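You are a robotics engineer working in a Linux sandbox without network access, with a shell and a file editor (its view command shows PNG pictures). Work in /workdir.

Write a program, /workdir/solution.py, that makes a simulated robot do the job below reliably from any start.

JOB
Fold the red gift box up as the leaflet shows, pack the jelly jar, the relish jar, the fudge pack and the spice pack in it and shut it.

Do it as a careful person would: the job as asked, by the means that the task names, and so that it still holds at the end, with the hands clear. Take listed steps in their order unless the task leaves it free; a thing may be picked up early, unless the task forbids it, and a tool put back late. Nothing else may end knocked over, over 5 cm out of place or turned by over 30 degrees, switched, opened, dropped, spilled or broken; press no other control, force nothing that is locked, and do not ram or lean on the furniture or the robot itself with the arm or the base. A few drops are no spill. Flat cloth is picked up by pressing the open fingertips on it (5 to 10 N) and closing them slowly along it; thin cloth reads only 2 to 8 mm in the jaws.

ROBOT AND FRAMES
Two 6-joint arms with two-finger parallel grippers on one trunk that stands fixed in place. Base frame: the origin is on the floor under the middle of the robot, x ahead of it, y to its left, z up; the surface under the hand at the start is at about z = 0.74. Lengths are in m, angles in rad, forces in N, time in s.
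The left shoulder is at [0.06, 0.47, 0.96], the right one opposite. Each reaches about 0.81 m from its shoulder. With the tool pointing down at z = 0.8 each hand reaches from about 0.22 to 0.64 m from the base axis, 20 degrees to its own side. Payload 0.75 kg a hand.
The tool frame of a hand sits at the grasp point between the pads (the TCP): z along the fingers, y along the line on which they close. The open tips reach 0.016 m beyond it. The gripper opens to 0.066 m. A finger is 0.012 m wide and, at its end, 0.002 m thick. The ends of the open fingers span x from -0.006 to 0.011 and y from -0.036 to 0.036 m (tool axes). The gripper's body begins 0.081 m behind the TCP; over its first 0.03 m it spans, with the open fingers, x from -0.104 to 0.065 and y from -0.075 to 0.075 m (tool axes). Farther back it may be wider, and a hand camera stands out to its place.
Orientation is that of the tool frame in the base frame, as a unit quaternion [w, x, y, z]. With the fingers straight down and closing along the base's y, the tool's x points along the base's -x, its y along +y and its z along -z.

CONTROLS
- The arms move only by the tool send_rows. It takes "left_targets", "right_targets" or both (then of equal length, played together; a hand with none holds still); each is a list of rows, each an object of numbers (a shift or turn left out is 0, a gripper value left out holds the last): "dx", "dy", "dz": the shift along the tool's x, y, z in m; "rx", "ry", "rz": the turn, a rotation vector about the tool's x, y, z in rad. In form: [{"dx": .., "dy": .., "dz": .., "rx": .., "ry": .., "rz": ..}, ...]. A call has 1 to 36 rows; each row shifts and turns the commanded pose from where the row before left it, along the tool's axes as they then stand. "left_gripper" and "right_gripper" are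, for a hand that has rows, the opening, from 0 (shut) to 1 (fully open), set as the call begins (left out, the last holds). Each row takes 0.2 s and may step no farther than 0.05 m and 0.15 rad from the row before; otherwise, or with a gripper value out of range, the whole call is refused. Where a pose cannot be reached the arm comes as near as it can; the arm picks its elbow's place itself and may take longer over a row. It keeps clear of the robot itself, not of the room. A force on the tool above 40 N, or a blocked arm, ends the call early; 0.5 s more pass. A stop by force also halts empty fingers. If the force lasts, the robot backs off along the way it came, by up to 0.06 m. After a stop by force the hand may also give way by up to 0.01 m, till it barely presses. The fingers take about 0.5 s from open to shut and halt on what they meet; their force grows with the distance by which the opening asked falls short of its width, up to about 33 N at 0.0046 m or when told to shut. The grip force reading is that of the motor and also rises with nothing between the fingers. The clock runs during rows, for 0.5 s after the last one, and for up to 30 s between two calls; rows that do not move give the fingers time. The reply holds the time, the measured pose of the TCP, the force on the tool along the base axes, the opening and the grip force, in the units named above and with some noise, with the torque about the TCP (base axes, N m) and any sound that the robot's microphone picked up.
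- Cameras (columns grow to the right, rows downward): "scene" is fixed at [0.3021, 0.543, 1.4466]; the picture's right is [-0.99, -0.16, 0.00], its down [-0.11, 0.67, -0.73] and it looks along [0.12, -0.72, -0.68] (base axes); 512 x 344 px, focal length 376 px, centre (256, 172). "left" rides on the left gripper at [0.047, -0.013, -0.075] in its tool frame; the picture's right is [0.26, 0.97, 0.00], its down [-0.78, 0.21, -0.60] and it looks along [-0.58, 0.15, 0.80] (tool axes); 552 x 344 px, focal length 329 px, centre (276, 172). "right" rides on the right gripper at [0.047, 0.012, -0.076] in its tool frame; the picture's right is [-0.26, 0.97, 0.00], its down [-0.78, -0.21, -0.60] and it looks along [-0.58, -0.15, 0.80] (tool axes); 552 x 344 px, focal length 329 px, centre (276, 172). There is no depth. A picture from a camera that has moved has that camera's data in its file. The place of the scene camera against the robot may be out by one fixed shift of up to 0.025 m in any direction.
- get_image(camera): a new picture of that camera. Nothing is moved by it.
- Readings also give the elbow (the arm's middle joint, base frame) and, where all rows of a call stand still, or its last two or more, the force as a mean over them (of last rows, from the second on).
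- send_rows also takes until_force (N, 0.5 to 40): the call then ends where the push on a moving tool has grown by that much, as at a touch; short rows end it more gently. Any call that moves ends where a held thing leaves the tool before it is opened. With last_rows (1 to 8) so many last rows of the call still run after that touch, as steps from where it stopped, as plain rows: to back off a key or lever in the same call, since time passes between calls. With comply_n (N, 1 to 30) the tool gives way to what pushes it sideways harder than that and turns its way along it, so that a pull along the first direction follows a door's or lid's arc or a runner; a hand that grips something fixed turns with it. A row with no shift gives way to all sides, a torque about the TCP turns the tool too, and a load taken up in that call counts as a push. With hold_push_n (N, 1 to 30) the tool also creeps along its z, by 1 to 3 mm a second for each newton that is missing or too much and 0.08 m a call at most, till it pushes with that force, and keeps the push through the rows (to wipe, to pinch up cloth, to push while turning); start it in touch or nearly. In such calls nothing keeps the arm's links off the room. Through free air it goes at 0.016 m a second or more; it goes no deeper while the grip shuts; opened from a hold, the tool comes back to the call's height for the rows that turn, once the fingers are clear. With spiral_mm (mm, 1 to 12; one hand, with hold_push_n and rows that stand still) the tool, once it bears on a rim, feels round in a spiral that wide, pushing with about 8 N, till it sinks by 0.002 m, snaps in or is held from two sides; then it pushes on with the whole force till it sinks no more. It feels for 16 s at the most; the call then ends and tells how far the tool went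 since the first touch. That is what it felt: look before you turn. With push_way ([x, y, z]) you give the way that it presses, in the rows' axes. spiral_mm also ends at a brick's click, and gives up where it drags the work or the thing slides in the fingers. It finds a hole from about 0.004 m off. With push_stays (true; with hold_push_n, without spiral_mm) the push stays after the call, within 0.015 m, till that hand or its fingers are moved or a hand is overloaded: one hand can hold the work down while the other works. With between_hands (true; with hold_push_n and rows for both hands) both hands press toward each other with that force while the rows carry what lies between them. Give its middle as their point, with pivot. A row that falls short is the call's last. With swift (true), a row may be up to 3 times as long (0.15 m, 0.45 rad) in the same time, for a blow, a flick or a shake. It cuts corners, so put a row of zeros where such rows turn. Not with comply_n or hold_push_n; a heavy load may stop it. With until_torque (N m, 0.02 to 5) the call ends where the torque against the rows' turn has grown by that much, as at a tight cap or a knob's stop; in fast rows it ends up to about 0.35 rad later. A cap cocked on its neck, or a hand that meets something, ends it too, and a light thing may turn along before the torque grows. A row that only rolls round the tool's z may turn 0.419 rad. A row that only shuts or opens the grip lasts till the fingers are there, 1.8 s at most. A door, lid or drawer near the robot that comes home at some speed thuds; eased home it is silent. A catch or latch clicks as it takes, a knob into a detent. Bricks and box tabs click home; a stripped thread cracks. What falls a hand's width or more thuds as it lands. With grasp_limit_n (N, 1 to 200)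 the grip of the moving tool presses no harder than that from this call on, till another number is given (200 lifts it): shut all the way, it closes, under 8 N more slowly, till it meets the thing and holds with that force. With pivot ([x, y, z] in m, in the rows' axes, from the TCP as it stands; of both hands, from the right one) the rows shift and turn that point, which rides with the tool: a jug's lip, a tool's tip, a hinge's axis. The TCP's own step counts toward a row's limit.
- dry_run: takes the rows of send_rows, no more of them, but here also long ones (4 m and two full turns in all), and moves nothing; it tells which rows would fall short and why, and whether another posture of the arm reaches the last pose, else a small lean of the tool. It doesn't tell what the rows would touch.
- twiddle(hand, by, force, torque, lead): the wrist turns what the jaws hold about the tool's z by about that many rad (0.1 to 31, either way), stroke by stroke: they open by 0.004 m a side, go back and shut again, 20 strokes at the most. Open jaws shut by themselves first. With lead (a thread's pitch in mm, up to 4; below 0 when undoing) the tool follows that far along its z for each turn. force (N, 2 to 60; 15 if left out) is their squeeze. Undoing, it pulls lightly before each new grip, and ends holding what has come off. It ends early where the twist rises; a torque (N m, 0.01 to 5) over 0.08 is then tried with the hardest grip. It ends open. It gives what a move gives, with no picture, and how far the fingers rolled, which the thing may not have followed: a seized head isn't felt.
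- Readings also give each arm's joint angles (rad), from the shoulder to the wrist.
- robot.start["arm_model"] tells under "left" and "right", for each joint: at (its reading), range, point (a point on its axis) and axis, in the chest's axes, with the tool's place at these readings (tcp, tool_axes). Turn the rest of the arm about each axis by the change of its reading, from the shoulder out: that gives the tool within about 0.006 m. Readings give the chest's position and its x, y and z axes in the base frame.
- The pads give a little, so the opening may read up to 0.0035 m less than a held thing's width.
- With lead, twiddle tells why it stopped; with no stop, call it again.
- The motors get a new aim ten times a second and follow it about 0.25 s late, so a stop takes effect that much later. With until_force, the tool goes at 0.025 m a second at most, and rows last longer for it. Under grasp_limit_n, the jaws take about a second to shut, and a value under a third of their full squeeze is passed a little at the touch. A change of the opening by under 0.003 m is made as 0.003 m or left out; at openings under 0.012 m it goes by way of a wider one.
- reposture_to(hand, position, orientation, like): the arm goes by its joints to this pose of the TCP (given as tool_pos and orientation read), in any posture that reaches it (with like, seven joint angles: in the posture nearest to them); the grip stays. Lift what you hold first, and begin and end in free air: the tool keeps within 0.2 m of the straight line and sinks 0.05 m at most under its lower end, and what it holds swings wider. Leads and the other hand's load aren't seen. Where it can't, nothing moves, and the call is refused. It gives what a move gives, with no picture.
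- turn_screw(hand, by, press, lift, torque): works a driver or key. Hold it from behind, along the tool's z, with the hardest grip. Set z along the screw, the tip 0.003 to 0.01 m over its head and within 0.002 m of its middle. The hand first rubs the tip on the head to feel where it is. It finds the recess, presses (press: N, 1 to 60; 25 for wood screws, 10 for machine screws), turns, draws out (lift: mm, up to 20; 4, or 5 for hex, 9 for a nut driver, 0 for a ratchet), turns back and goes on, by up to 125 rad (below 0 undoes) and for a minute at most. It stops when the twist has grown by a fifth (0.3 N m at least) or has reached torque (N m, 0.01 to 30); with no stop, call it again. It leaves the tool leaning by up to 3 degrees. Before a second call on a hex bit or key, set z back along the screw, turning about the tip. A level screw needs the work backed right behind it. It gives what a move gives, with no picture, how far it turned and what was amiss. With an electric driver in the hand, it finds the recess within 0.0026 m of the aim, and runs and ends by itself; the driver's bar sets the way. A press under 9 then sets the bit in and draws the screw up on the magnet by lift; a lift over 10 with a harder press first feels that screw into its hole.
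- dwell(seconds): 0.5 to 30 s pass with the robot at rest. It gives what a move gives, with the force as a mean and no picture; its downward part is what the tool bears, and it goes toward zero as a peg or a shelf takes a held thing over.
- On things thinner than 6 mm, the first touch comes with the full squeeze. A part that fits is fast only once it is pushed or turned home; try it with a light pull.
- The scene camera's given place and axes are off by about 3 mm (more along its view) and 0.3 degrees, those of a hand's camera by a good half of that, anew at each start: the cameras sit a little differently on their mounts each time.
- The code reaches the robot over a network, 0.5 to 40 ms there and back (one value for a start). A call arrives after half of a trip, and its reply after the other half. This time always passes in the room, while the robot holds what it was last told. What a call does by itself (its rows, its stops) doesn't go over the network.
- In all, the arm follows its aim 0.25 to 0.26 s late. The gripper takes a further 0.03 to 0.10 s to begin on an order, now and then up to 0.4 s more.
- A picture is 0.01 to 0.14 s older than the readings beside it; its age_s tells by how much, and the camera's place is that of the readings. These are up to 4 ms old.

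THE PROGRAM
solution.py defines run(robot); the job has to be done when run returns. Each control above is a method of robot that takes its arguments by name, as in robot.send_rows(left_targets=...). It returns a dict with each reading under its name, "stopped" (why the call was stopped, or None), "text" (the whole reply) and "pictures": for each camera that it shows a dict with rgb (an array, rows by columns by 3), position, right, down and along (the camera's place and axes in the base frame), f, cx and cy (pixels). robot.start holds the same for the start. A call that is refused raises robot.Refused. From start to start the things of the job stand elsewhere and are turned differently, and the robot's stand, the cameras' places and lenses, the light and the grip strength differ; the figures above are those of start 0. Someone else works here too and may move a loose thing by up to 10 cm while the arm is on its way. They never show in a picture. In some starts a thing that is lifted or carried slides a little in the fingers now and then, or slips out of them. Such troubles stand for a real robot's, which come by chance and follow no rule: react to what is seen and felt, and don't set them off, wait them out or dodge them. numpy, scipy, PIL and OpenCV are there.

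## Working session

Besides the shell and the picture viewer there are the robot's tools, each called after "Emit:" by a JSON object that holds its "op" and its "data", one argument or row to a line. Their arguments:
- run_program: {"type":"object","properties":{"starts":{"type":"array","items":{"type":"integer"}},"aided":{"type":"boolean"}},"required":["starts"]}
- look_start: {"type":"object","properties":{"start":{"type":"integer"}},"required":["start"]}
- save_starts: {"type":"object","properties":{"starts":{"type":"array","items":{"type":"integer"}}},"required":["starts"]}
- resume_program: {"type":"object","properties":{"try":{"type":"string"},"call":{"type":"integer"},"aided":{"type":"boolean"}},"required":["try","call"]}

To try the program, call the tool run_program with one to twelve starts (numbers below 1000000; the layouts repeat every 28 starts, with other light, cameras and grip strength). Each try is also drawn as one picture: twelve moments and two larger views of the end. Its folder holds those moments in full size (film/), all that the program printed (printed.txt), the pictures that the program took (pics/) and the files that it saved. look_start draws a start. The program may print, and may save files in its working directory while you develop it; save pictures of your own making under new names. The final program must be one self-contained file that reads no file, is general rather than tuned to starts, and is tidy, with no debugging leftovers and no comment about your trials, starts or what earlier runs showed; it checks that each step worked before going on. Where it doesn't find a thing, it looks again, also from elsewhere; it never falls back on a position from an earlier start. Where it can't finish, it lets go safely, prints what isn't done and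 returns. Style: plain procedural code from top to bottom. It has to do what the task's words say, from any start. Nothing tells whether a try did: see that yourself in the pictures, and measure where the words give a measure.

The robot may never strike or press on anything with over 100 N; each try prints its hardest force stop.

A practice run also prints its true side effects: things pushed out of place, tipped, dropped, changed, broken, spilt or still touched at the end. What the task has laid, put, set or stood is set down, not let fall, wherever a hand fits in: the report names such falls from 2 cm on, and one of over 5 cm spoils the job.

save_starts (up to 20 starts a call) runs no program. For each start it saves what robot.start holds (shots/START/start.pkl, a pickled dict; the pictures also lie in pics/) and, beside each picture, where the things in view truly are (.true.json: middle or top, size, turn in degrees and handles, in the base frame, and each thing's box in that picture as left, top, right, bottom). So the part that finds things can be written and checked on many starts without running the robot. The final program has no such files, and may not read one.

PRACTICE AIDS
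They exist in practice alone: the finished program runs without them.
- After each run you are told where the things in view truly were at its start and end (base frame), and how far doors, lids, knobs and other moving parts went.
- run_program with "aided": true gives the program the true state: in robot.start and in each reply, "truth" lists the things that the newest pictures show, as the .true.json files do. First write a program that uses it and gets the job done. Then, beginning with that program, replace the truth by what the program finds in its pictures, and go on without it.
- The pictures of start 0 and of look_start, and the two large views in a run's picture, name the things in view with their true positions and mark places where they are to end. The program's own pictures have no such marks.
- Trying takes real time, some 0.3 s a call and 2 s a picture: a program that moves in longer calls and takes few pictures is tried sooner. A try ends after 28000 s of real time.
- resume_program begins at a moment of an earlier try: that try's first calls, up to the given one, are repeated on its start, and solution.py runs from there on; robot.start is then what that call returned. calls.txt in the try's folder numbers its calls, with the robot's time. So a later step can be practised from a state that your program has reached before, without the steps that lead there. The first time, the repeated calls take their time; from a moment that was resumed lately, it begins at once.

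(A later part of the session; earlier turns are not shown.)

```bash
cd /workdir; cat src/f_lid.py; cat dev/e14.py; cat src/z_dev.py
```

```text
# ---------------------------------------------------------------- the lid

def lid_place(name, lid, tuck=0):
    return placements(box['origin'], box['axes'], {'back': 90, 'lid': lid, 'tuck': tuck})[name][:2]


def tuck_grip(hand, lid, tuck, out=0.0):
    R, shift = lid_place('tuck', lid, tuck)
    grip = at_tip(R @ [0.296, SIDE[hand] * 0.063, CARD / 2] + shift, R @ axes_from([-cos(65), -SIDE[hand] * sin(65), 0], [0, 0, SIDE[hand]]))
    return shifted(grip, -out * grip[1][:, 2])


def hold_tuck(robot, hand):
    """Pinches the tuck flap from above, which holds the lid for the other hand."""
    touching('tuck')
    travel(robot, {hand: tuck_grip(hand, 0, 0, 0.06)}, {hand: 0.05}, 0.2)
    move(robot, hand, [tuck_grip(hand, 0, 0)], step=0.015)
    move(robot, hand, [tuck_grip(hand, 0, 0)] * 3, 0)
    say('  holds', hand)


def fold_wing(robot, hand):
    """Sweeps a wing of the lid round with the shut fingers, far enough for it to stay square."""
    poses, over = [], 143
    for a in np.linspace(-30, over, 17):
        tilt = lean(hand, np.interp(a, [40, 110], [0, 30]), 60, 90)
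        poses.append(in_box(hand, (0.064 - 0.045 * sin(a), 0.087 + 0.045 * cos(a), 0.135), tilt))
    touching(hand + ' wing')
    travel(robot, {hand: shifted(poses[0], box_way(hand, [0, 0.06, 0.03]))}, {hand: 0}, 0.15)
    move(robot, hand, poses[:1], step=0.02)
    moving(lambda s: dict(box['angles'], **{f'{hand} wing': max(0, -30 + (over + 30) * s + 10)}))
    move(robot, hand, poses)
    wait(robot, SETTING)
    snap(robot, 'scene'); say('  over', hand)
    box['angles'][hand + ' wing'] = 88
    back = poses[::-2][:4]
    move(robot, hand, back + [shifted(back[-1], -0.06 * back[-1][1][:, 2])])
    snap(robot, 'scene'); say('  let go', hand)


def crease_tuck(robot, hand):
    """Bends the pinched tuck flap square to the lid and lets it go."""
    moving(lambda s: dict(box['angles'], lid=-8 * s, tuck=98 * s))
    move(robot, hand, [tuck_grip(hand, -8 * s, 98 * s) for s in np.linspace(0, 1, 16)[1:]])
    wait(robot, SETTING / 2)
    snap(robot, 'scene'); say('  bent', hand)
    moving(lambda s: dict(box['angles'], lid=-8 + 8 * s, tuck=98 - 38 * s))
    move(robot, hand, [tuck_grip(hand, -8 + 8 * s, 98 - 38 * s) for s in np.linspace(0, 1, 6)[1:]])
    box['angles'].update(lid=0, tuck=58)
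    let_go(robot, hand)
    snap(robot, 'scene'); say('  let go', hand)


def hold_wall(robot, hand):
    """Presses both fingertips on a side wall's top from outside."""
    touching(hand + ' top', hand + ' outer', hand + ' inner', hand + ' front ear', hand + ' back ear')
    press(robot, {hand: in_box(hand, (-0.02, 0.097, 0.068), lean(hand, 0, 40, -90))}, {hand: 0.05}, 0.12, 14)
    say('  holds', hand)


def lid_point(name, u, lid, tuck=0):
    """A point of the outer face of the lid or the tuck flap, in the box frame."""
    R, shift = placements(np.zeros(3), np.eye(3), {'back': 90, 'lid': lid, 'tuck': tuck})[name][:2]
    return R @ [u, 0, 0] + shift


def fork(hand, near, ahead, inward, opening):
    """The pose with the fingers closing along u and the near fingertip at a point."""
    R = turn([0, np.radians(-ahead), 0]) @ lean(hand, 0, inward, -90)
    return in_box(hand, near, R, opening / 2)


def over_corner(hand, lid, tuck, opening=0.055):
    """The pose with the near fingertip on the tuck flap and the far one on the lid, or above it."""
    near = lid_point('tuck', 0.295, lid, tuck)
    far = min((lid_point('lid', u, lid) for u in np.arange(0.17, 0.24, 0.0005)), key=lambda p: abs(np.linalg.norm(p - near) - opening))
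    ahead = max(10, np.degrees(np.arctan2(far[2] - near[2], far[0] - near[0])))
    return fork(hand, near, ahead, np.interp(lid, [0, 55], [24, 12]), opening)


def shut_lid(robot, hand):
    """One finger pushes the tuck flap round and in behind the front wall, the other presses the lid down."""
    path = np.array([(0, 56), (15, 68), (32, 82), (46, 98), (54, 112), (60, 112), (66, 109)])
    touching('tuck', 'lid')
    travel(robot, {hand: raised(over_corner(hand, *path[0]), 0.025)}, {hand: 0.055}, 0.26)
    for a, b in zip(path, path[1:]):
        moving(lambda s: dict(box['angles'], lid=a[0] + s * (b[0] - a[0]), tuck=a[1] + s * (b[1] - a[1])))
        move(robot, hand, [over_corner(hand, *(a + (b - a) * s)) for s in (0.25, 0.5, 0.75, 1)], step=0.01)
        snap(robot, 'scene'); say('  at %d %d' % tuple(b), hand, 0.0275)

    def on_lid(angle):
        return fork(hand, lid_point('lid', 0.202, angle) - [FULL_GAP, 0, 0], 0, 12, FULL_GAP)
    box['angles'].update(lid=66, tuck=103)
    move(robot, hand, [on_lid(66)] * 2, FULL_GAP, 0.005)
    snap(robot, 'scene'); say('  opened', hand, 0.033)
    moving(lambda s: dict(box['angles'], lid=66 + 24 * s, tuck=103 - 13 * s))
    move(robot, hand, [on_lid(angle) for angle in np.linspace(70, 90, 6)], step=0.01)
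    box['angles'].update(lid=90, tuck=90)
    say('  down', hand, -0.033)
    move(robot, hand, [on_lid(90)] * 3, push=DOWN * 8)
    wait(robot, SETTING)
    snap(robot, 'scene'); say('  pressed', hand, -0.033)
    move(robot, hand, [raised(on_lid(90), 0.06)], step=0.01)
    snap(robot, 'scene'); say('  off', hand)
def home(robot, hand, height=0.14): travel(robot, {hand: rest_pose(hand)}, height=height)
def look(robot): snap(robot, 'scene'); cheat()
def s_survey(robot): dev_survey(robot); snap(robot, 'scene')
def s_parked(robot): park(robot)
def s_back(robot):
    look(robot); press(robot, {h: on_card(h, 0.11, 0.095) for h in HANDS}, dict.fromkeys(HANDS, 0), force=14); cheat(); drag(robot, FLAT_PLACE, False); look(robot)
    raise_back(robot, 'left')
def s_work(robot):
    cheat(); press(robot, {h: on_side_flap(h) for h in HANDS}, dict.fromkeys(HANDS, FULL_GAP), force=14); cheat(); drag(robot, WORK_PLACE, True); look(robot)
def s_front(robot): raise_front(robot, 'right'); bend_front(robot, 'right'); cheat()
def s_lears(robot):
    hold_front(robot, 'right'); home(robot, 'left', 0.1); look(robot)
    for end in ('back', 'front'): fold_ear(robot, 'left', end); cheat()
def s_rears(robot):
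    let_go(robot, 'right'); home(robot, 'right'); look(robot); hold_front(robot, 'left'); look(robot)
    for end in ('back', 'front'): fold_ear(robot, 'right', end); cheat()
def s_router(robot): lift_side(robot, 'right'); cheat(); raise_outer(robot, 'right'); cheat()
def s_held(robot): let_go(robot, 'left'); home(robot, 'left'); look(robot); hold_back(robot, 'left'); cheat()
def s_right(robot): curl(robot, 'right')
def s_louter(robot):
    let_go(robot, 'left', 0.11); snap(robot, 'scene'); cheat(); say('  free'); lift_side(robot, 'left'); cheat(); raise_outer(robot, 'left'); cheat()
def s_left(robot):
    curl(robot, 'left')
    for h in HANDS: let_go(robot, h, 0.085); home(robot, h); look(robot); say('  home')
    snap(robot, *HANDS)
def s_packed(robot):
    for name in SIZES: look(robot); find_items(robot); pack(robot, name)
def s_wings(robot):
    look(robot); hold_tuck(robot, 'left'); fold_wing(robot, 'right'); home(robot, 'right', 0.15); let_go(robot, 'left', 0.09); home(robot, 'left')
    look(robot); hold_tuck(robot, 'right'); fold_wing(robot, 'left'); home(robot, 'left', 0.15)
def s_creased(robot): look(robot); hold_wall(robot, 'left'); crease_tuck(robot, 'right')
def s_shut(robot):
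    look(robot); shut_lid(robot, 'right'); let_go(robot, 'left')
    for h in HANDS: home(robot, h)
    wait(robot, 5); look(robot)
STAGES = [n[2:] for n in list(globals()) if n.startswith('s_')]
def experiment(robot, first=None):
    for name in STAGES[STAGES.index(FROM or first) + 1 if FROM or first else 0:]:
        globals()['s_' + name](robot); mark(name)
        if name == globals().get('UNTIL'): break

# ================= development wrapper
import pickle, base64, time, copy
np.set_printoptions(precision=4, suppress=True, linewidth=200)
TRUTH, DEV = {}, dict(calls=0, clock=0, seen=[], log=[], moves=[], verbose=False, marks={})
SHORT = {'red gift box': 'floor', 'front wall': 'front', 'back wall': 'back', 'tuck flap': 'tuck'}
def short(n):
    n = n.replace('red gift box ', ''); n = SHORT.get(n, n)
    return n.replace('outer wall', 'outer').replace('inner wall', 'inner').replace('wall top', 'top').replace('lid wing', 'wing')
def note(r):
    t = r.get('truth') or []
    if isinstance(t, dict): t = t['things']
    for x in t: TRUTH[short(x['name'])] = x
    DEV['seen'] = [short(x['name']) for x in t]
    DEV['clock'] = r.get('clock', DEV['clock'])
class Spy:
    def __init__(self, robot):
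        self.robot = robot; self.start = robot.start; self.Refused = robot.Refused; note(robot.start)
    def __getattr__(self, name):
        def call(**k):
            r = getattr(self.robot, name)(**k); DEV['calls'] += 1; note(r)
            if name == 'get_image':
                DEV['log'].append(dict(n=DEV['calls'], cam=k['camera'], pic=r['pictures'][k['camera']], arm=copy.deepcopy(arm), box=copy.deepcopy(box), truth=copy.deepcopy(TRUTH), seen=list(DEV['seen'])))
            else:
                DEV['moves'].append(dict(n=DEV['calls'], r={a: b for a, b in r.items() if a not in ('pictures', 'truth', 'text')}, cmd={h: copy.deepcopy(arm[h]['command']) for h in HANDS}, goal={h: copy.deepcopy(arm[h]['goal']) for h in HANDS}, way={h: arm[h]['way'].copy() for h in HANDS}, off={h: arm[h]['offsets'].copy() for h in HANDS}))
                extra = [l for l in r['text'].split('\n') if not l.startswith(('left_', 'right_', 'chest', 'clock', 'left joints', 'right joints', 'stops so far'))]
                if extra and name != 'dwell': print('   ! call', DEV['calls'], str(extra)[:170])
            return r
        return call
def state():
    b = TRUTH.get('floor')
    s = ' '.join('%s=%.0f%s' % (''.join(w[0] for w in n.split()) if ' ' in n else n, TRUTH[n]['now'], '' if n in DEV['seen'] else '?') for n in PANELS if n in TRUTH and abs(TRUTH[n].get('now', 0)) > 1.5 and not (abs(TRUTH[n]['now'] - 90) < 2.6 and n.split()[-1] in ('ear', 'outer', 'front', 'back')) and not (n.split()[-1] in ('top', 'inner') and box['angles'].get('left outer', 0) > 85))
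    return s + (' | %.0f %.0f %.0f y%.0f t%s%s' % (*np.array(b['centre']) * 1000, b['yaw'] + 90, b['tilt'], '' if 'floor' in DEV['seen'] else '?') if b else '')
def say(label, hand=None, finger=0.0):
    print('%d %.0fs' % (DEV['calls'], DEV['clock']), label, *([np.round(tip_in_box(hand, finger) * 1000, 1), 'g%.1f' % (gap(hand) * 1000), np.round(arm[hand]['reading']['wrist_force'])] if hand else []), state())
def truth_box():
    b = TRUTH['floor']; yaw = (b['yaw'] + 180) % 180 - 90
    return np.array([*b['centre'][:2], TABLE]), yawed(yaw)
def cheat():
    o, B = truth_box(); d, turned = DEV['bias']
    box.update(origin=o + d, axes=turned @ B, angles={n: TRUTH[n].get('now', 0) for n in PANELS if n in TRUTH})
def mark(name):
    DEV['marks'][name] = dict(calls=DEV['calls'], arm=copy.deepcopy(arm), box=copy.deepcopy(box), truth=copy.deepcopy(TRUTH), bias=DEV.get('bias'), more=copy.deepcopy(globals().get('items')))
    say('== ' + name)
def restore(blob, start):
    m = min(pickle.loads(base64.b64decode(blob)), key=lambda m: sum(np.abs(np.array(m['arm'][h]['reading']['joint angles']) - start[h + '_joint angles']).sum() for h in HANDS if h + '_joint angles' in start)); arm.update(m['arm']); box.update(m['box']); DEV.update(calls=m['calls'], bias=m['bias'])
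    for k, v in m['truth'].items(): TRUTH.setdefault(k, v)
    if m['more']: items.update(m['more'])
def need(name, least):
    if name in DEV['seen'] and TRUTH[name]['now'] < least: raise Stuck('%s at %.0f' % (name, TRUTH[name]['now']))
def moving(f): pass
def snap(robot, *cams):
    for c in cams: robot.get_image(camera=c)
def dev_survey(robot):
    set_up(robot); t = time.process_time()
    views, shares = survey(robot); o, B = truth_box()
    DEV['bias'] = box['origin'] - o, box['axes'] @ B.T
    print('cal', np.round(shares, 2), 'bias', np.round(DEV['bias'][0] * 1000, 1), np.degrees(turn_between(B, box['axes'])[2]).round(2), 'cpu %.1f' % (time.process_time() - t))
    for h in HANDS: print('   ', np.round(arm[h]['offsets'][JOINTS] * 1000), np.round(arm[h]['mount'] * 1000, 1))
    return views
def run(robot):
    robot = Spy(robot)
    try:
        if RESUME: restore(RESUME, robot.start)
        experiment(robot)
    except Stuck as e:
        print('STUCK', e)
    finally:
        pickle.dump(DEV['marks'], open('marks.pkl', 'wb')); pickle.dump(DEV['moves'], open('moves.pkl', 'wb'))
        for l in DEV['log']: l['pic'] = dict(l['pic'], rgb=cv2.imencode('.png', l['pic']['rgb'])[1])
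        pickle.dump(DEV['log'], open('log.pkl', 'wb'))
def find_items(robot):
    for name in SIZES:
        t = TRUTH[name]; p = np.array([*t['centre'][:2], TABLE]) + DEV['bias'][0]
        items.setdefault(name, {'hand': 'left' if (box['axes'].T @ (p - box['origin']))[1] > 0 else 'right'}).update(place=p, yaw=t['yaw'])
def touching(*names): pass
```

```bash
cd /workdir; cat src/b_see.py
```

```text
# ---------------------------------------------------------------- the box's shape

CARD = 0.003


def mirrored(points, along, across):
    return [(along * u, across * v) for u, v in points]


def both_sides(half):
    return half + mirrored(half, 1, -1)[::-1]


def blank_panels():
    """name: (parent, a point of the hinge, the way the flat panel runs from it, outline), in mm on the flat blank."""
    panels = {
        'floor': (None, (0, 0), (1, 0), both_sides([(-64, 98.3), (64, 98.3)])),
        'front': ('floor', (-64, 0), (-1, 0), both_sides([(-120, 3), (-123, 8), (-129, 10), (-129, 95), (-64, 95)])),
        'back': ('floor', (64, 0), (1, 0), both_sides([(64, 95), (129, 95)])),
        'lid': ('back', (129, 0), (1, 0), both_sides([(129, 87), (253.6, 87)])),
        'tuck': ('lid', (253.6, 0), (1, 0), both_sides([(253.6, 82.5), (298, 82.5), (306, 80), (312, 74), (314.5, 65)])),
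    }
    ear = [(67, 95), (67, 151), (71, 154.5), (110, 154.5), (125, 129), (127.5, 95)]
    wing = [(132, 87), (135, 100), (143, 113), (155, 125), (185, 142), (227.5, 142), (246.5, 87)]
    for hand, side in SIDE.items():
        for name, parent, hinge, along, points in (
                (' front ear', 'front', 95, -1, ear),
                (' back ear', 'back', 95, 1, ear),
                (' outer', 'floor', 98.3, 1, [(-65, 98.3), (-65, 163.2), (65, 163.2), (65, 98.3)]),
                (' top', hand + ' outer', 163.2, 1, [(-61, 163.2), (-61, 170), (61, 170), (61, 163.2)]),
                (' inner', hand + ' top', 170, 1, [(-61, 170), (-58.5, 233.5), (58.5, 233.5), (61, 170)]),
                (' wing', 'lid', 87, 1, wing)):
            panels[hand + name] = (parent, (0, side * hinge), (0, side), mirrored(points, along, side))
    return panels


def edge_samples(outline):
    """Points every 4 mm round both faces of a panel, each followed by the edge's direction."""
    samples = []
    for a, b in zip(outline, np.roll(outline, -1, 0)):
        count = max(1, int(np.linalg.norm(b - a) / 0.004))
        samples += [[*(a + (b - a) * (k + 0.5) / count), z, *unit(b - a), 0] for k in range(count) for z in (0, CARD)]
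    return np.array(samples)


PANELS = blank_panels()
OUTLINES = {name: np.array(panel[3]) / 1000 for name, panel in PANELS.items()}
EDGES = {name: edge_samples(outline) for name, outline in OUTLINES.items()}


def placements(origin, axes, angles):
    """For each panel: the turn and shift that take it from the flat blank to its place, and its hinge's point and axis."""
    placed = {'floor': (axes, origin, None, None)}
    for name, (parent, hinge, way, _) in PANELS.items():
        if parent:
            R, shift = placed[parent][:2]
            point, axis = np.array([hinge[0] / 1000, hinge[1] / 1000, CARD / 2]), np.array([way[1], -way[0], 0.0])
            fold = turn(axis * np.radians(angles.get(name, 0.0)))
            placed[name] = (R @ fold, shift + R @ (point - fold @ point), R @ point + shift, R @ axis)
    return placed


def face(name, placed, z=CARD / 2):
    return np.c_[OUTLINES[name], np.full(len(OUTLINES[name]), z)] @ placed[name][0].T + placed[name][1]


# ---------------------------------------------------------------- pictures

FINGER = np.array([[-1, 0, 16], [8.6, 0, 16], [-1, 1, 16], [8.6, 1, 16], [-17, 18, -24], [18, 18, -24], [-27, 6, -50], [23, 6, -44],
                   [-27, 26, -50], [23, 25, -44], [-30, 7, -60], [28, 7, -56], [-30, 27, -60], [28, 27, -56]]) / 1000


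def project(view, points):
    local = (points - view['place']) @ view['axes']
    return local[..., :2] / np.maximum(local[..., 2:], 1e-3) * view['f'] + view['centre']


def sample(image, pixels):
    flat = pixels.astype(np.float32).reshape(len(pixels), -1, 2)
    return cv2.remap(image, flat[..., 0], flat[..., 1], cv2.INTER_LINEAR).reshape(pixels.shape[:-1] + image.shape[2:])


def disc(size):
    return cv2.getStructuringElement(cv2.MORPH_ELLIPSE, (size, size))


def take_view(robot, camera):
    """A picture with its camera's place, how red each pixel is, and where the robot hides the view."""
    picture = robot.get_image(camera=camera)['pictures'][camera]
    rgb = cv2.GaussianBlur(picture['rgb'].astype(np.float32), (0, 0), 0.8)
    axes = Rotation.from_matrix(np.column_stack([picture['right'], picture['down'], picture['along']])).as_matrix()
    view = dict(camera=camera, rgb=rgb, place=np.array(picture['position']), axes=axes, f=picture['f'],
                centre=np.array([picture['cx'], picture['cy']]) - 0.5,
                red=(rgb[..., 0] - 2 * rgb[..., 1] + rgb[..., 2]) / (rgb.sum(2) + 30))
    hidden = cv2.dilate(cv2.morphologyEx(np.uint8(rgb[..., 0] < 45), cv2.MORPH_OPEN, disc(7)), disc(7))
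    if camera in HANDS:
        p, R = read_pose(camera)
        fingers = np.zeros_like(hidden)
        for side in (1, -1):
            pixels = project(view, ((FINGER + [0, gap(camera) / 2, 0]) * [1, side, 1]) @ R.T + p)
            cv2.fillConvexPoly(fingers, cv2.convexHull(np.int32(pixels)), 1)
        hidden |= cv2.dilate(fingers, disc(25))
        q = np.array(arm[camera]['reading']['joint angles'])
        p, R = forward(camera, q)[:2]
        view.update(q=q, on_tool=(R.T @ (view['place'] - p), R.T @ axes))
        place_camera(view)
    view['hidden'] = hidden.astype(np.float32)
    return view


def place_camera(view):
    """Sets a hand camera's true place; gives how it shifts and turns with the joint offsets and the mount."""
    state = arm[view['camera']]
    p, R, points, axes = forward(view['camera'], view['q'] + state['offsets'])
    view['place'] = p + R @ (view['on_tool'][0] + state['mount'][:3])
    view['axes'] = R @ turn(state['mount'][3:]) @ view['on_tool'][1]
    return np.hstack([np.hstack([np.cross(axes, view['place'] - points), axes]).T, np.kron(np.eye(2), R)])


def paint(mask, view, polygon, value=1):
    local, kept = (polygon - view['place']) @ view['axes'], []
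    for a, b in zip(local, np.roll(local, -1, 0)):
        if a[2] > 0.01:
            kept.append(a)
        if (a[2] > 0.01) != (b[2] > 0.01):
            kept.append(a + (b - a) * (0.01 - a[2]) / (b[2] - a[2]))
    if len(kept) > 2:
        kept = np.array(kept)
        cv2.fillPoly(mask, [np.int32(np.round(8 * (kept[:, :2] / kept[:, 2:] * view['f'] + view['centre'])))], value, shift=3)


def rim(view, placed):
    """The points of the box's edges that bound it in a view: place, pixel, outward normal and panel."""
    mask = np.zeros(view['red'].shape, np.uint8)
    for name in PANELS:
        for z in (0, CARD):
            paint(mask, view, face(name, placed, z))
    mask = cv2.morphologyEx(mask, cv2.MORPH_CLOSE, np.ones((3, 3))).astype(np.float32)
    points = np.vstack([EDGES[name][:, :3] @ placed[name][0].T + placed[name][1] for name in PANELS])
    ways = np.vstack([EDGES[name][:, 3:] @ placed[name][0].T for name in PANELS])
    panels = np.repeat(list(PANELS), [len(EDGES[name]) for name in PANELS])
    pixels = project(view, points)
    along = project(view, points + 1e-3 * ways) - pixels
    normals = along[:, ::-1] * [1, -1] / (np.linalg.norm(along, axis=1, keepdims=True) + 1e-9)
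    step = sample(mask, pixels + 1.5 * normals) - sample(mask, pixels - 1.5 * normals)
    normals[step > 0] *= -1
    keep = (np.abs(step) > 0.6) & (sample(mask, pixels + 4 * normals) < 0.3) & ((points - view['place']) @ view['axes'][:, 2] > 0.03)
    keep &= ((pixels > 3) & (pixels < np.array(mask.shape[::-1]) - 4)).all(1) & (sample(view['hidden'], pixels) < 0.1)
    return points[keep], pixels[keep], normals[keep], panels[keep]


def seek_edges(view, pixels, normals, reach):
    """How far along each normal the red ends, and whether it does within reach."""
    steps = np.arange(-reach - 3, reach + 3.1)
    probes = pixels[:, None] + steps[None, :, None] * normals[:, None]
    red, unseen = sample(view['red'], probes), sample(1 - view['hidden'], probes) < 0.9
    fall = (red[:, :-4] + red[:, 1:-3] - red[:, 3:-1] - red[:, 4:]) / 2
    fall[unseen[:, :-4] | unseen[:, 4:]] = 0
    steps = steps[2:-2]
    best = np.argmax((fall * (1 - 0.5 * (steps / reach) ** 2))[:, 1:-1], 1) + 1
    before, peak, after = (fall[np.arange(len(pixels)), best + k] for k in (-1, 0, 1))
    fraction = np.clip(0.5 * (before - after) / np.minimum(before - 2 * peak + after, -1e-6), -1, 1)
    return steps[best] + fraction, (peak > 0.08) & (before > 0) & (after > 0)


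def pixel_gradient(view, points, normals):
    """How each pixel moves along its normal as its point moves."""
    local = (points - view['place']) @ view['axes']
    gradient = np.c_[normals, -(normals * local[:, :2]).sum(1) / local[:, 2]] * view['f'] / local[:, 2:]
    return gradient @ view['axes'].T


def robust_step(J, errors, reach, state, spread):
    """Gauss-Newton step with outliers weighted down; the state is held to zero with the given spread."""
    prior, step = np.diag(1 / np.square(spread)), np.zeros(len(state))
    for round_ in range(6):
        scale = max(reach / 6, 1) * (2 if round_ < 2 else 1)
        weights = 1 / (1 + ((errors - J @ step) / scale) ** 2) ** 2 / max(reach / 5, 1) ** 2 / 16
        step = np.linalg.solve(J.T @ (weights[:, None] * J) + prior, J.T @ (weights * errors) - prior @ state)
    return step


def rough_blank(views):
    """Place and yaw of the flat blank, from the red that the views show on the table."""
    cell = 0.005
    x, y = np.meshgrid(np.arange(-0.25, 0.85, cell), np.arange(-0.7, 0.7, cell), indexing='ij')
    table, votes = np.stack([x, y, np.full_like(x, TABLE)], -1), np.zeros(x.shape, np.float32)
    for view in views:
        red = view['red'] > 0.22
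        wood = ~red & (view['rgb'][..., 0] > 1.3 * view['rgb'][..., 2])
        vote = (np.float32(red) - wood) * (1 - view['hidden'])
        votes += sample(vote, project(view, table)) * ((table - view['place']) @ view['axes'][:, 2] > 0.02)
    best = (-np.inf,)
    for yaw in range(-48, 49, 2):
        pattern = np.zeros((141, 141), np.float32)
        for outline in OUTLINES.values():
            cv2.fillPoly(pattern, [np.int32(np.round((outline @ yawed(yaw)[:2, :2].T / cell + 70)[:, ::-1]))], 1)
        scores = cv2.matchTemplate(votes, pattern, cv2.TM_CCORR)
        i, j = np.unravel_index(scores.argmax(), scores.shape)
        if scores[i, j] > best[0]:
            best = (scores[i, j], table[i + 70, j + 70], yawed(yaw))
    return best[1:]


def fit_arms(views, reaches):
    """Fits the flat blank's place, both arms' joint offsets and the cameras' mounts to the views.
    Gives, for each view, the share of the blank's rim that lies where it should."""
    spread = np.array([0.05, 0.05, 0.2] + 2 * ([0.012, 0.008, 0.012, 0.04, 0.04, 0.04] + [0.0012] * 3 + [0.003] * 3))
    columns = {'left': slice(3, 15), 'right': slice(15, 27)}
    for reach in reaches:
        placed, rows, errors, shares = placements(box['origin'], box['axes'], {}), [], [], []
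        for view in views:
            motion = place_camera(view)
            points, pixels, normals, _ = rim(view, placed)
            if len(points) < 10:
                continue
            error, found = seek_edges(view, pixels, normals, reach)
            gradient, J = pixel_gradient(view, points, normals), np.zeros((len(points), 27))
            J[:, :3] = np.c_[gradient[:, :2], np.cross(points - box['origin'], gradient)[:, 2]]
            J[:, columns[view['camera']]] = -np.c_[gradient, np.cross(points - view['place'], gradient)] @ motion
            rows.append(J[found])
            errors.append(error[found])
            shares.append(np.mean(found & (np.abs(error) < 2)))
        if not rows:
            return [0]
        state = np.concatenate([np.zeros(3)] + [np.r_[arm[hand]['offsets'][JOINTS], arm[hand]['mount']] for hand in HANDS])
        step = robust_step(np.vstack(rows), np.concatenate(errors), reach, state, spread)
        box.update(origin=box['origin'] + [*step[:2], 0], axes=turn([0, 0, step[2]]) @ box['axes'])
        for hand in HANDS:
            arm[hand]['offsets'][JOINTS] += step[columns[hand]][:6]
            arm[hand]['mount'] += step[columns[hand]][6:]
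    return shares


SURVEY = [(0.33, 0.19, 1.00, -20, 0, 10), (0.27, 0.26, 0.96, -25, 30, 10), (0.41, 0.20, 0.91, 10, 35, -10),
          (0.36, 0.12, 0.88, 30, 15, 10), (0.47, 0.13, 0.90, 15, 0, 135), (0.29, 0.22, 0.94, 25, -10, 130)]


def survey(robot):
    """Finds the blank and, with it as a target, where the hands truly are. Gives the views."""
    views = []
    for x, w, z, *angles in SURVEY:
        poses = {hand: (np.array([x, SIDE[hand] * w, z]), lean(hand, *angles)) for hand in HANDS}
        drive(robot, {hand: swing(hand, poses[hand]) + [poses[hand]] for hand in HANDS}, dict.fromkeys(HANDS, FULL_GAP))
        views += [take_view(robot, hand) for hand in HANDS]
    box['origin'], box['axes'] = rough_blank(views[:4])
    fit_arms(views[:4], (40, 40, 25, 12))
    shares = fit_arms(views, (40, 25, 12, 8, 5, 4, 3))
    for hand in HANDS:
        anchor(hand)
        arm[hand]['goal'] = true_pose(hand)
    return views, shares
```

```bash
cd /workdir; cat src/d_fold.py; cat src/e_items.py
```

```text
# ---------------------------------------------------------------- basic moves

FLAT_PLACE, WORK_PLACE = np.array([0.28, 0.0, TABLE]), np.array([0.42, 0.0, TABLE])
DOWN = np.array([0, 0, -1.0])
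SETTING = 12


def travel(robot, poses, gaps=None, height=0.10):
    """Takes one hand or both up, across and down to their poses, touching nothing."""
    def clear(pose):
        return raised(pose, max(0, TABLE + height - pose[0][2]))
    low = {hand: through(hand, [clear(arm[hand]['goal'])], 0.025) for hand in poses if arm[hand]['goal'][0][2] < TABLE + height - 0.005}
    if low:
        drive(robot, low)
    done = drive(robot, {hand: swing(hand, clear(pose)) + line(clear(pose), pose, 0.025) + [pose] for hand, pose in poses.items()}, gaps)
    for hand in poses:
        anchor(hand)
    return done


def press(robot, poses, gaps=None, height=0.10, force=16):
    """Sets the fingertips of one hand or both on the card and presses down."""
    travel(robot, {hand: raised(pose, 0.01) for hand, pose in poses.items()}, gaps, height)
    paths = {hand: line(raised(pose, 0.01), pose, 0.005) + [pose] * 3 for hand, pose in poses.items()}
    drive(robot, paths, None, {hand: [DOWN * force * share for share in (0, 0, 0.4, 0.8, 1)] for hand in poses})
    for _ in range(3):
        lacks = {hand: force + 5 - arm[hand]['reading']['wrist_force'][2] for hand in poses}
        paths = {hand: [arm[hand]['goal']] * 3 for hand in poses if abs(lacks[hand]) > 6}
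        if not paths:
            break
        drive(robot, paths, None, {hand: arm[hand]['push'] + DOWN * 0.7 * lacks[hand] for hand in paths})


def from_shoulder(hand, point):
    """Tool axes that lean away from the hand's shoulder, the more the farther off the point is."""
    away = (point - forward(hand, arm[hand]['q'])[2][1]) * [1, 1, 0]
    tilt = np.interp(np.linalg.norm(away), [0.42, 0.7], [5, 33])
    return turn(np.cross(unit(away), [0, 0, np.radians(tilt)])) @ axes_from(DOWN, np.cross([0, 0, 1], away))


def rest_pose(hand):
    return np.array([0.30, SIDE[hand] * 0.27, 0.92]), lean(hand, 5, 5, 45)


def on_card(hand, u, w):
    """The pose with the shut fingertips on the card at a point of the box frame."""
    point = box['origin'] + box['axes'] @ [u, SIDE[hand] * w, CARD]
    return at_tip(point, from_shoulder(hand, point))


def on_side_flap(hand, w=0.185):
    """The pose with both open fingertips on the hand's flat side flap."""
    return in_box(hand, (0.0, w, CARD), lean(hand, 0, 22, 90))


def drag(robot, place, rigid):
    """Slides the box square to a place under the pressed fingertips of both hands."""
    start = box['origin'], box['axes']
    count = int(np.ceil(max(np.linalg.norm(place - start[0]) / 0.012, np.linalg.norm(turn_between(start[1], np.eye(3))) / 0.05, 3)))
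    paths, pushes = {}, {}
    for hand in HANDS:
        p, R = arm[hand]['goal']
        tip, paths[hand] = p + R @ TIP, []
        for share in np.arange(1, count + 1) / count:
            spin = turn(share * turn_between(start[1], np.eye(3)))
            point = start[0] + (place - start[0]) * share + spin @ (tip - start[0])
            paths[hand].append(at_tip(point, spin @ R if rigid else from_shoulder(hand, point)))
        pushes[hand] = arm[hand]['push'] + 5 * (point - tip) / max(np.linalg.norm(point - tip), 0.02)
    drive(robot, paths, None, pushes)
    for hand in HANDS: say('    dragged', hand)
    drive(robot, {hand: rows[-1:] * 2 + line(rows[-1], raised(rows[-1], 0.02), 0.01) for hand, rows in paths.items()})
    box.update(origin=place, axes=np.eye(3))


def arc(hinge, way, radius, angle):
    """A point of a flap that lay flat from its hinge in a direction (u, w), now folded up by an angle."""
    return np.array([*(np.array(hinge) + np.array(way) * radius * cos(angle)), CARD / 2 + radius * sin(angle)])


def box_way(hand, vector):
    return box['axes'] @ (np.array(vector) * [1, SIDE[hand], 1])


def prise(robot, hand, hinge, way, length, R, finger, angle, force):
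    """Lifts a flat flap by pressing a fingertip against its edge, while the other hand holds the box."""
    def tip(radius, a):
        return in_box(hand, arc(hinge, way, radius, a) - [0, 0, CARD / 2], R, finger)

    def inward(a):
        return box_way(hand, arc(hinge, way, 0, a) - arc(hinge, way, 1, a))
    travel(robot, {hand: raised(tip(length + 0.007, 0), 0.012)}, {hand: FULL_GAP}, 0.07 if np.linalg.norm(arm[hand]['goal'][0] - tip(length, 0)[0]) > 0.07 else 0)
    move(robot, hand, [tip(length + 0.007, 0)] * 2, step=0.006, push=DOWN * 4)
    holder, weight = OTHER[hand], arm[OTHER[hand]]['push']
    drive(robot, {hand: through(hand, [tip(length, 0)] * 3, 0.003), holder: [arm[holder]['goal']]}, None,
          {hand: DOWN * 7 + (force + 2) * inward(0), holder: weight - 0.7 * force * inward(0)})
    say('  butt', hand, finger)
    angles = np.linspace(4, angle, int(angle / 6) + 1)
    pushes = [force * np.interp(a, [30, 70], [1, 0]) * inward(a) for a in angles]
    drive(robot, {hand: [tip(length - np.interp(a, [50, 85], [0, 0.008]), a) for a in angles], holder: [arm[holder]['goal']]}, None,
          {hand: pushes, holder: [weight - 0.7 * push * [1, 1, 0] for push in pushes]})
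    snap(robot, hand)
    say('  up', hand, finger)
    drive(robot, {hand: through(hand, [tip(length + 0.004, angle * 0.65), tip(length + 0.022, angle * 0.45)], 0.012), holder: [arm[holder]['goal']]}, None, {holder: weight})
    anchor(hand)


# ---------------------------------------------------------------- folding

def ear_grip(hand, wall, ear, inset=0.022, ahead=0.0):
    """The pose that holds the hand's back ear with the creases at these angles and the box so far ahead."""
    side, name = SIDE[hand], hand + ' back ear'
    R, shift = placements(box['origin'] + [ahead, 0, 0], box['axes'], {'back': wall, name: ear})[name][:2]
    return at_tip(R @ [0.105, side * (0.095 + inset), CARD / 2] + shift, R @ axes_from([-sin(33), -side * cos(33), 0], [0, 0, side]))


def raise_back(robot, hand):
    """Folds the back wall up, using its ear as a handle."""
    other = OTHER[hand]
    press(robot, {other: in_box(other, (0.085, 0.085, CARD), lean(other, 10, 20))}, {other: 0}, force=20)
    cheat()
    prise(robot, hand, (0.09, 0.095), (0, 1), 0.0595, lean(hand, 0, 14), 0.033, 100, 10)
    before = ear_grip(hand, 0, 48, 0.075)
    drive(robot, {hand: swing(hand, raised(before, 0.03)) + line(raised(before, 0.03), before, 0.015)}, {hand: 0.034})
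    anchor(hand)
    snap(robot, hand)
    cheat()
    say('  before', hand)
    move(robot, hand, [ear_grip(hand, 0, 48, 0.035)], step=0.012)
    move(robot, hand, [ear_grip(hand, 0, 48, 0.03), ear_grip(hand, 0, 48)], 0.016, step=0.005)
    move(robot, hand, [arm[hand]['goal']] * 3, 0)
    say('  pinched', hand)
    travel(robot, {other: rest_pose(other)})
    walls, ears, aheads, over = [0, 30, 60, 90, 120, 150], [48, 43, 28, 6, -16, -33], [0, 0, 0.01, 0.04, 0.08, 0.08], 146
    moving(lambda s: {'back': over * s})
    move(robot, hand, [raised(ear_grip(hand, t, np.interp(t, walls, ears), ahead=np.interp(t, walls, aheads)), 0.002) for t in np.linspace(0, over, 26)[1:]])
    box['origin'] = box['origin'] + [0.08, 0, 0]
    wait(robot, SETTING)
    snap(robot, 'scene')
    say('  held', hand)
    moving(lambda s: {'back': over + (88 - over) * s})
    move(robot, hand, [raised(ear_grip(hand, t, np.interp(t, walls, ears)), 0.002) for t in np.linspace(over, 88, 10)[1:]])
    box['angles'] = {'back': 80}
    grip = arm[hand]['goal']
    move(robot, hand, [grip, grip, shifted(grip, -0.06 * grip[1][:, 2])], 0.04)
    snap(robot, 'scene')
    say('  let go', hand)


def raise_front(robot, hand):
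    """Lifts the front wall's edge off the table."""
    other = OTHER[hand]
    press(robot, {other: in_box(other, (-0.005, 0.025, CARD), lean(other, 5, 40, 200))}, {other: 0}, height=0.13, force=20)
    snap(robot, other); cheat()
    R = yawed(-5 * SIDE[hand]) @ lean(hand, 14, 0, -90)
    prise(robot, hand, (-0.064, 0.02), (-1, 0), 0.065, R, 0.033, 32, 11)
    snap(robot, hand); cheat(); say('  lifted')
    prise(robot, hand, (-0.064, 0.03), (-1, 0), 0.065, R, 0.033, 55, 9)
    box['angles']['front'] = 26
    snap(robot, hand); cheat(); say('  lifted')
    need('front', 12)


def bend_front(robot, hand):
    """Bends the lifted front wall past upright, so that it springs back to upright."""
    other, over = OTHER[hand], 146
    press(robot, {other: on_side_flap(other)}, {other: FULL_GAP}, height=0.12, force=19)
    poses, angles = [], np.r_[4, 4, np.linspace(10, over, 20)]
    for a, radius in zip(angles, np.r_[0.074, 0.064, np.interp(angles[2:], [10, 90], [0.058, 0.053])]):
        s = np.clip((a - 40) / 100, 0, 1)
        point = arc((-0.064, 0.03 - 0.035 * s), (-1, 0), radius, a)
        poses.append(in_box(hand, point, lean(hand, 14 + 10 * s, 0, -83 + 12 * s), 0.022))
    move(robot, hand, poses[:1], 0.044, step=0.012)
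    moving(lambda s: dict(box['angles'], front=max(26, 15 + (over - 15) * s)))
    move(robot, hand, poses)
    wait(robot, SETTING)
    snap(robot, hand)
    say('  over', hand, 0.022)
    box['angles']['front'] = 84
    move(robot, hand, poses[:10:-2] + [raised(poses[10], 0.04)])
    anchor(hand)
    snap(robot, hand)
    say('  let go', hand); need('front', 65)


def front_grip(hand, angle):
    R, shift = placements(box['origin'], box['axes'], {'front': angle})['front'][:2]
    return at_tip(R @ [-0.102, SIDE[hand] * 0.047, CARD / 2] + shift, R @ axes_from([cos(30), -SIDE[hand] * sin(30), 0], [0, 0, -SIDE[hand]]))


def hold_front(robot, hand):
    """Pinches the front wall from above and presses it down, which holds the box for the other hand."""
    grip = front_grip(hand, 85)
    travel(robot, {hand: shifted(grip, -0.05 * grip[1][:, 2])}, {hand: 0.04}, 0.13)
    move(robot, hand, [grip], step=0.015)
    move(robot, hand, [grip] * 3, 0)
    move(robot, hand, [grip] * 3, push=DOWN * 10)
    say('  holds', hand)


def back_grip(hand, angle, out=0.0):
    R, shift = placements(box['origin'], box['axes'], {'back': angle})['back'][:2]
    grip = at_tip(R @ [0.141, SIDE[hand] * 0.068, CARD / 2] + shift, R @ axes_from([-sin(18), -SIDE[hand] * cos(18), 0], [0, 0, -SIDE[hand]]))
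    return shifted(grip, -out * grip[1][:, 2])


def hold_back(robot, hand):
    """Pinches the lid's lower corner from the side, presses it down and sets the back wall upright."""
    angle = box['angles']['back']
    travel(robot, {hand: back_grip(hand, angle, 0.10)}, {hand: 0.05}, 0.13)
    move(robot, hand, [back_grip(hand, angle)], step=0.015)
    move(robot, hand, [back_grip(hand, angle)] * 3, 0)
    say('  pinched', hand)
    move(robot, hand, [back_grip(hand, angle)] * 2 + [back_grip(hand, a) for a in np.linspace(angle, 90, 4)], push=DOWN * 9)
    box['angles']['back'] = 90
    snap(robot, 'scene')
    say('  holds', hand)


def let_go(robot, hand, distance=0.06):
    pose = arm[hand]['goal']
    move(robot, hand, [pose] * 2)
    move(robot, hand, [pose, pose, shifted(pose, -distance * pose[1][:, 2])], 0.04)
    anchor(hand)


def fold_ear(robot, hand, end):
    """Sweeps an ear into the box with the shut fingers."""
    way, poses, over = 1 if end == 'back' else -1, [], 143
    R, shift = placements(box['origin'], box['axes'], box['angles'])[end][:2]
    hinge = box['axes'].T @ (R @ [way * 0.09, 0, CARD / 2] + shift - box['origin'])
    for a in np.linspace(-25, over, 17):
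        point = (hinge[0] - way * 0.047 * sin(a), 0.095 + 0.047 * cos(a), 0.027)
        if end == 'back':
            tilt = lean(hand, np.interp(a, [40, 110], [5, 14]), 51, np.interp(a, [30, 120], [190, 165]))
        else:
            tilt = lean(hand, 0, 22, -80)
        poses.append(in_box(hand, point, tilt))
    travel(robot, {hand: shifted(poses[0], -0.05 * poses[0][1][:, 2])}, {hand: 0}, 0.13)
    move(robot, hand, poses[:1], step=0.02)
    moving(lambda s: dict(box['angles'], **{f'{hand} {end} ear': max(0, -25 + (over + 25) * s + 10)}))
    move(robot, hand, poses)
    wait(robot, SETTING)
    snap(robot, 'scene', OTHER[hand])
    say('  over', hand)
    box['angles'][f'{hand} {end} ear'] = 86
    back = poses[::-2][:4]
    move(robot, hand, back + [shifted(back[-1], -0.06 * back[-1][1][:, 2])])
    snap(robot, hand, 'scene')
    say('  let go', hand); need(f'{hand} {end} ear', 45)


def astride(hand, w, z, tilt, opening=FULL_GAP):
    """The pose with the fingers closing across the side wall and the outer fingertip at (w, z)."""
    ahead = np.interp(tilt, [30, 50], [14, 4])
    return in_box(hand, (-0.026, w, z), turn([0, np.radians(-ahead), 0]) @ lean(hand, 0, tilt), opening / 2)


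def lift_side(robot, hand):
    prise(robot, hand, (-0.04, 0.1667), (0, 1), 0.0668, lean(hand, 0, 14), 0.033, 60, 9)
    snap(robot, hand, 'scene')
    say('  lifted', hand)


def raise_outer(robot, hand):
    """Slides the lower finger under the lifted flap and pushes the outer wall upright."""
    def under(radius, angle, tilt):
        return astride(hand, 0.0998 + radius * cos(angle), radius * sin(angle), tilt)
    travel(robot, {hand: astride(hand, 0.262, 0.006, 55)}, {hand: FULL_GAP}, 0.06)
    move(robot, hand, [astride(hand, 0.21, 0.005, 55), under(0.085, 4, 55)], step=0.012)
    move(robot, hand, [under(*point) for point in ((0.07, 11, 55), (0.056, 26, 55), (0.052, 45, 48), (0.05, 68, 38), (0.048, 87, 30))],
         step=0.01, push=box_way(hand, [0, -2, 0]))
    wait(robot, SETTING / 2)
    snap(robot, 'scene'); say('  up', hand, 0.033)
    move(robot, hand, [under(0.05, 68, 38), under(0.055, 38, 52), astride(hand, 0.20, 0.022, 55), astride(hand, 0.245, 0.022, 55)], step=0.015)
    anchor(hand)
    snap(robot, 'scene', hand); say('  away', hand, 0.033)


def curl(robot, hand):
    """Folds the inner wall over with the upper finger while the lower one takes the outer wall, and pinches both."""
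    def over(outer, inner, radius, tilt, opening):
        top = outer + 0.3 * (inner - outer)
        w = 0.0983 + 0.0649 * cos(outer) + 0.0068 * cos(top) + radius * cos(inner) + CARD / 2 * sin(inner)
        z = CARD / 2 + 0.0649 * sin(outer) + 0.0068 * sin(top) + radius * sin(inner) - CARD / 2 * cos(inner)
        return astride(hand, w + opening * cos(tilt), z - opening * sin(tilt), tilt, opening)
    move(robot, hand, [over(22, 34, 0.075, 46, FULL_GAP)], FULL_GAP, 0.015)
    for stage in ([(26, 38, 0.056, 46), (42, 58, 0.056, 45), (60, 80, 0.057, 42), (72, 98, 0.057, 38)], [(80, 122, 0.057, 35), (85, 145, 0.056, 35)], [(87, 165, 0.053, 32), (88, 182, 0.05, 30)]):
        move(robot, hand, [over(*point, FULL_GAP) for point in stage], step=0.008, push=box_way(hand, [0, -1, 0]))
        snap(robot, 'scene'); say('  over', hand, -0.033)
    for inner, tilt, opening in ((202, 20, 0.053), (225, 8, 0.039), (248, 0, 0.024)):
        move(robot, hand, [over(88, inner, 0.049, tilt, opening)], opening, step=0.008, push=box_way(hand, [0, -1, 0]))
        snap(robot, 'scene')
        say('  down %d' % inner, hand, -opening / 2)
        if arm[hand]['reading']['wrist_force'][2] > 22:
            raise Stuck('blocked')
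    wide, high, low = (astride(hand, 0.0953 + opening / 2, z, 0, opening) for z, opening in ((0.013, 0.026), (0.014, 0.009), (0.005, 0.009)))
    for _ in range(3):
        move(robot, hand, [wide] * 4, 0.026, push=DOWN * 5)
        move(robot, hand, [high] * 4, 0, grasp_limit_n=200)
        say('  pinched', hand)
        move(robot, hand, [high] * 3, 0, grasp_limit_n=5)
        sounds.clear()
        move(robot, hand, [low] * 3, step=0.003, push=DOWN * 10)
        snap(robot, hand); say('  slid', hand)
        if 'click' in sounds:
            break
    move(robot, hand, [low] * 3, 0, push=DOWN * 10, grasp_limit_n=200)
    box['angles'].update({hand + name: 90 for name in (' outer', ' top', ' inner', ' front ear', ' back ear')}, front=90, back=90)

# ---------------------------------------------------------------- the jars and packs

SIZES = {'jelly jar': (0.043, 0.043, 0.04), 'relish jar': (0.043, 0.043, 0.04),
         'fudge pack': (0.06, 0.036, 0.02), 'spice pack': (0.055, 0.036, 0.02)}
items = {}


def bearing(hand, point):
    """Direction in degrees and distance of a point from the hand's shoulder."""
    away = (point - forward(hand, arm[hand]['q'])[2][1])[:2]
    return np.degrees(np.arctan2(away[1], away[0])), np.linalg.norm(away)


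def item_grip(name, place, heading, tilt):
    """The pose that holds a thing standing at a place, the tool leaning along a heading."""
    return at_tip(place + [0, 0, 0.014 if 'jar' in name else 0.005], yawed(heading) @ lean('left', tilt, 0))


def footprint(name, place, yaw):
    corners = np.array([[1, 1, 0], [1, -1, 0], [-1, -1, 0], [-1, 1, 0]]) * SIZES[name] / 2
    return corners @ yawed(yaw).T + place


def along_item(name, heading):
    """The heading nearest to the given one along which the thing can be gripped."""
    return heading if 'jar' in name else heading + (items[name]['yaw'] - heading + 90) % 180 - 90


def within_reach(hand, pose):
    return all(posture(hand, other) is not None for other in (raised(pose, 0.10), shifted(pose, 0.012 * pose[1][:, 2])))


def shift_item(robot, name, spot):
    hand, place = items[name]['hand'], items[name]['place']
    heading, new_heading = along_item(name, bearing(hand, place)[0]), bearing(hand, spot)[0] + SIDE[hand] * 25
    for tilt in (5, 10, 15, 20, 25, 30, 35):
        start, end = item_grip(name, place, heading, tilt), item_grip(name, spot, new_heading, tilt)
        if within_reach(hand, start) and within_reach(hand, end):
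            break
    travel(robot, {hand: raised(start, 0.045)}, {hand: FULL_GAP}, 0.10)
    move(robot, hand, [start], step=0.015)
    move(robot, hand, [start] * 5, 0, grasp_limit_n=15)
    say('  took ' + name, hand)
    move(robot, hand, [raised(start, 0.055), raised(end, 0.055), raised(end, 0.012)], step=0.025)
    move(robot, hand, [end], step=0.004)
    move(robot, hand, [end] * 3 + [raised(end, 0.06)], FULL_GAP, grasp_limit_n=200)
    items[name].update(place=spot, yaw=new_heading)


def park(robot):
    find_items(robot)
    for hand in HANDS:
        side = SIDE[hand]
        names = sorted((name for name in items if items[name]['hand'] == hand), key=lambda name: -items[name]['place'][0])
        for name in names:
            shift_item(robot, name, np.array([0.595, side * (0.2 if 'jar' in name else 0.30), TABLE]))
        travel(robot, {hand: rest_pose(hand)})


PACKING = {'jelly jar': (0.030, 0.031), 'relish jar': (0.030, 0.031), 'fudge pack': (-0.022, 0.029), 'spice pack': (-0.022, 0.029)}


def packing_grip(hand, name, place, heading):
    """The pose that holds a thing standing at a place, with the camera ahead so that the hand's back clears the lid."""
    if 'jar' in name:
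        return place + [0, 0, 0.029], yawed(heading) @ lean(hand, 28, 0, 180)
    return place + [0, 0, 0.021], yawed(heading) @ lean(hand, 4, 0, 180)


def pack(robot, name):
    hand = items[name]['hand']
    for _ in range(2):
        place = items[name]['place']
        start = packing_grip(hand, name, place, along_item(name, bearing(hand, place)[0] + SIDE[hand] * (25 if 'jar' in name else 90)))
        if within_reach(hand, start):
            break
        shift_item(robot, name, np.array([0.42, SIDE[hand] * 0.26, TABLE]))
        snap(robot, 'scene'); find_items(robot)
    u, w = PACKING[name]
    box_heading = np.degrees(turn_between(np.eye(3), box['axes'])[2])
    end = packing_grip(hand, name, box['origin'] + box_way(hand, [u, w, CARD]), box_heading + SIDE[hand] * 4 * ('jar' in name))
    touching('floor')
    travel(robot, {hand: raised(start, 0.05)}, {hand: FULL_GAP}, 0.13)
    snap(robot, hand)
    move(robot, hand, [start, start], step=0.015)
    move(robot, hand, [start] * 5, 0, grasp_limit_n=15)
    say('  took ' + name, hand)
    above = raised(end, 0.085)
    beside = shifted(above, box_way(hand, [-0.02, 0.15, 0]))
    move(robot, hand, [raised(start, 0.085)], step=0.02)
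    drive(robot, {hand: swing(hand, beside)})
    move(robot, hand, [shifted(above, box_way(hand, [-0.01, 0, 0])), above], step=0.025)
    snap(robot, hand)
    move(robot, hand, [raised(end, 0.012)], step=0.015)
    move(robot, hand, [end, end], step=0.004)
    say('  down', hand)
    move(robot, hand, [end] * 3, gap(hand) + 0.008, grasp_limit_n=200)
    move(robot, hand, [above], step=0.015)
    snap(robot, hand, 'scene')
    say('  left it ' + str(TRUTH.get(name, {}).get('centre')), hand)
    travel(robot, {hand: rest_pose(hand)}, height=0.13)
```

```bash
cd /workdir; cat runs/039_start3/printed.txt; ls runs/039_start3/pics; cat dev/mont.py; cat dev/mk.py; nproc; free -g
```

```text
381 709s   holds [-20.7  97.2  67.2] g49.3 [ 1.  0. 19.] lid=-2 tuck=2 lw=86 rw=86 | 424 -1 742 y1 t0
384 719s   bent [ 40.1  60.9 190.7] g2.0 [-9. -6.  5.] lid=-5 tuck=96 lw=86 rw=86 | 425 -1 742 y1 t0
388 723s   let go [  7.5 114.9 226.7] g40.0 [ 9.  6. -6.] tuck=55 lw=86 rw=86 | 425 -1 741 y1 t0
388 723s == creased tuck=55 lw=86 rw=86 | 425 -1 741 y1 t0
393 730s   at 15 68 [ -5.8  -0.1 193.2] g54.7 [15. 16.  2.] lid=12 tuck=72 lw=86 rw=86 | 425 -1 741 y1 t0
395 733s   at 32 82 [-36.9   0.1 156.3] g54.9 [5. 6. 4.] lid=30 tuck=86 lw=87 rw=86 | 425 -1 741 y1 t0
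397 734s   at 46 98 [-51.1  -2.6 122.1] g55.1 [-0.  0.  8.] lid=43 tuck=98 lw=88 rw=88 | 425 -1 741 y1 t0
399 736s   at 54 112 [-50.1  -3.2 102.2] g55.4 [-2. -3.  8.] lid=52 tuck=108 lw=88 rw=88 | 426 -1 741 y1 t0
401 737s   at 60 112 [-51.4  -3.4  87.7] g55.4 [ 8. 14. -2.] lid=59 tuck=112 lw=88 rw=88 | 426 -1 741 y1 t0
403 738s   at 66 109 [-55.1  -3.5  76.5] g55.1 [ 6. 11. -1.] lid=64 tuck=110 lw=89 rw=88 | 426 -1 741 y1 t0
405 740s   opened [-65.1  -4.1 100.7] g66.1 [ -9. -10.   2.] lid=60 tuck=85 lw=89 rw=88 | 426 -1 741 y1 t0
406 742s   down [-7.2 -4.1 72.3] g65.7 [-1. -1.  9.] lid=85 tuck=60 lw=89 rw=89 | 426 -1 741 y1 t0
409 755s   pressed [-7.3 -3.8 69.8] g66.1 [ 2.  3. 13.] lid=87 tuck=47 lw=89 rw=89 | 426 -1 741 y1 t0
411 757s   off [-41.5  -1.5 122.6] g66.1 [ 2.  2. -8.] lid=57 tuck=53 lw=88 rw=88 | 426 -1 741 y1 t0
418 777s == shut lid=57 tuck=53 lw=88 rw=88 | 426 -1 741 y1 t0
428_scene.json
428_scene.png
433_scene.json
433_scene.png
437_scene.json
437_scene.png
438_scene.json
438_scene.png
442_scene.json
442_scene.png
444_scene.json
444_scene.png
446_scene.json
446_scene.png
448_scene.json
448_scene.png
450_scene.json
450_scene.png
452_scene.json
452_scene.png
454_scene.json
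454_scene.png
458_scene.json
458_scene.png
460_scene.json
460_scene.png
467_scene.json
467_scene.png
import sys, glob, pickle, numpy as np
from PIL import Image, ImageDraw
# usage: mont.py run [cols] [scale] [from] [to]
d=sorted(glob.glob(f'/workdir/runs/{sys.argv[1]}*'))[-1]
cols=int(sys.argv[2]) if len(sys.argv)>2 else 3
sc=float(sys.argv[3]) if len(sys.argv)>3 else 1
fs=[f for f in sorted(glob.glob(d+'/pics/*.png')) if not f.split('/')[-1].startswith('000')]
if len(sys.argv)>4: fs=eval('fs['+sys.argv[4]+']') if ':' in sys.argv[4] else [fs[int(i)] for i in sys.argv[4].split(',')]
W,H=int(552*sc),int(344*sc)
out=Image.new('RGB',(W*cols,H*((len(fs)+cols-1)//cols)))
for i,f in enumerate(fs):
    im=Image.open(f).convert('RGB')
    if 'scene' not in f: im=im.rotate(180)
    im=Image.fromarray((255*(np.array(im)/255.)**0.7).astype(np.uint8))
    im=im.resize((int(im.width*sc),H),Image.LANCZOS); ImageDraw.Draw(im).text((3,3),f.split('/')[-1],fill=(255,255,0))
    out.paste(im,(W*(i%cols),H*(i//cols)))
out.save('/workdir/v/a.png'); print(d,len(fs))
import sys, glob, pickle, base64
# mk.py experiment.py [mark run ...]
src=''.join(open(f).read() for f in sorted(glob.glob('/workdir/src/*.py')))+'\n'+open('/workdir/dev/'+sys.argv[1]).read()
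blob=None
if len(sys.argv)>2:
    ms=[]
    for pre in sys.argv[3:]:
        for d in sorted(glob.glob(f'/workdir/runs/{pre}*')):
            m=pickle.load(open(d+'/marks.pkl','rb')).get(sys.argv[2])
            if m: ms.append(m); print('resume',d.split('/')[-1],m['calls'])
    blob=base64.b64encode(pickle.dumps(ms)).decode()
open('/workdir/solution.py','w').write(src+'\nRESUME = %r\nFROM = %r\n'%(blob,sys.argv[2] if blob else None))
2
               total        used        free      shared  buff/cache   available
Mem:               3           0           3           0           0           3
Swap:              0           0           0
```

```bash
cd /workdir; python3 dev/mont.py 039_start3 3 1 "4:13"
```

```text
/workdir/runs/039_start3 9
```

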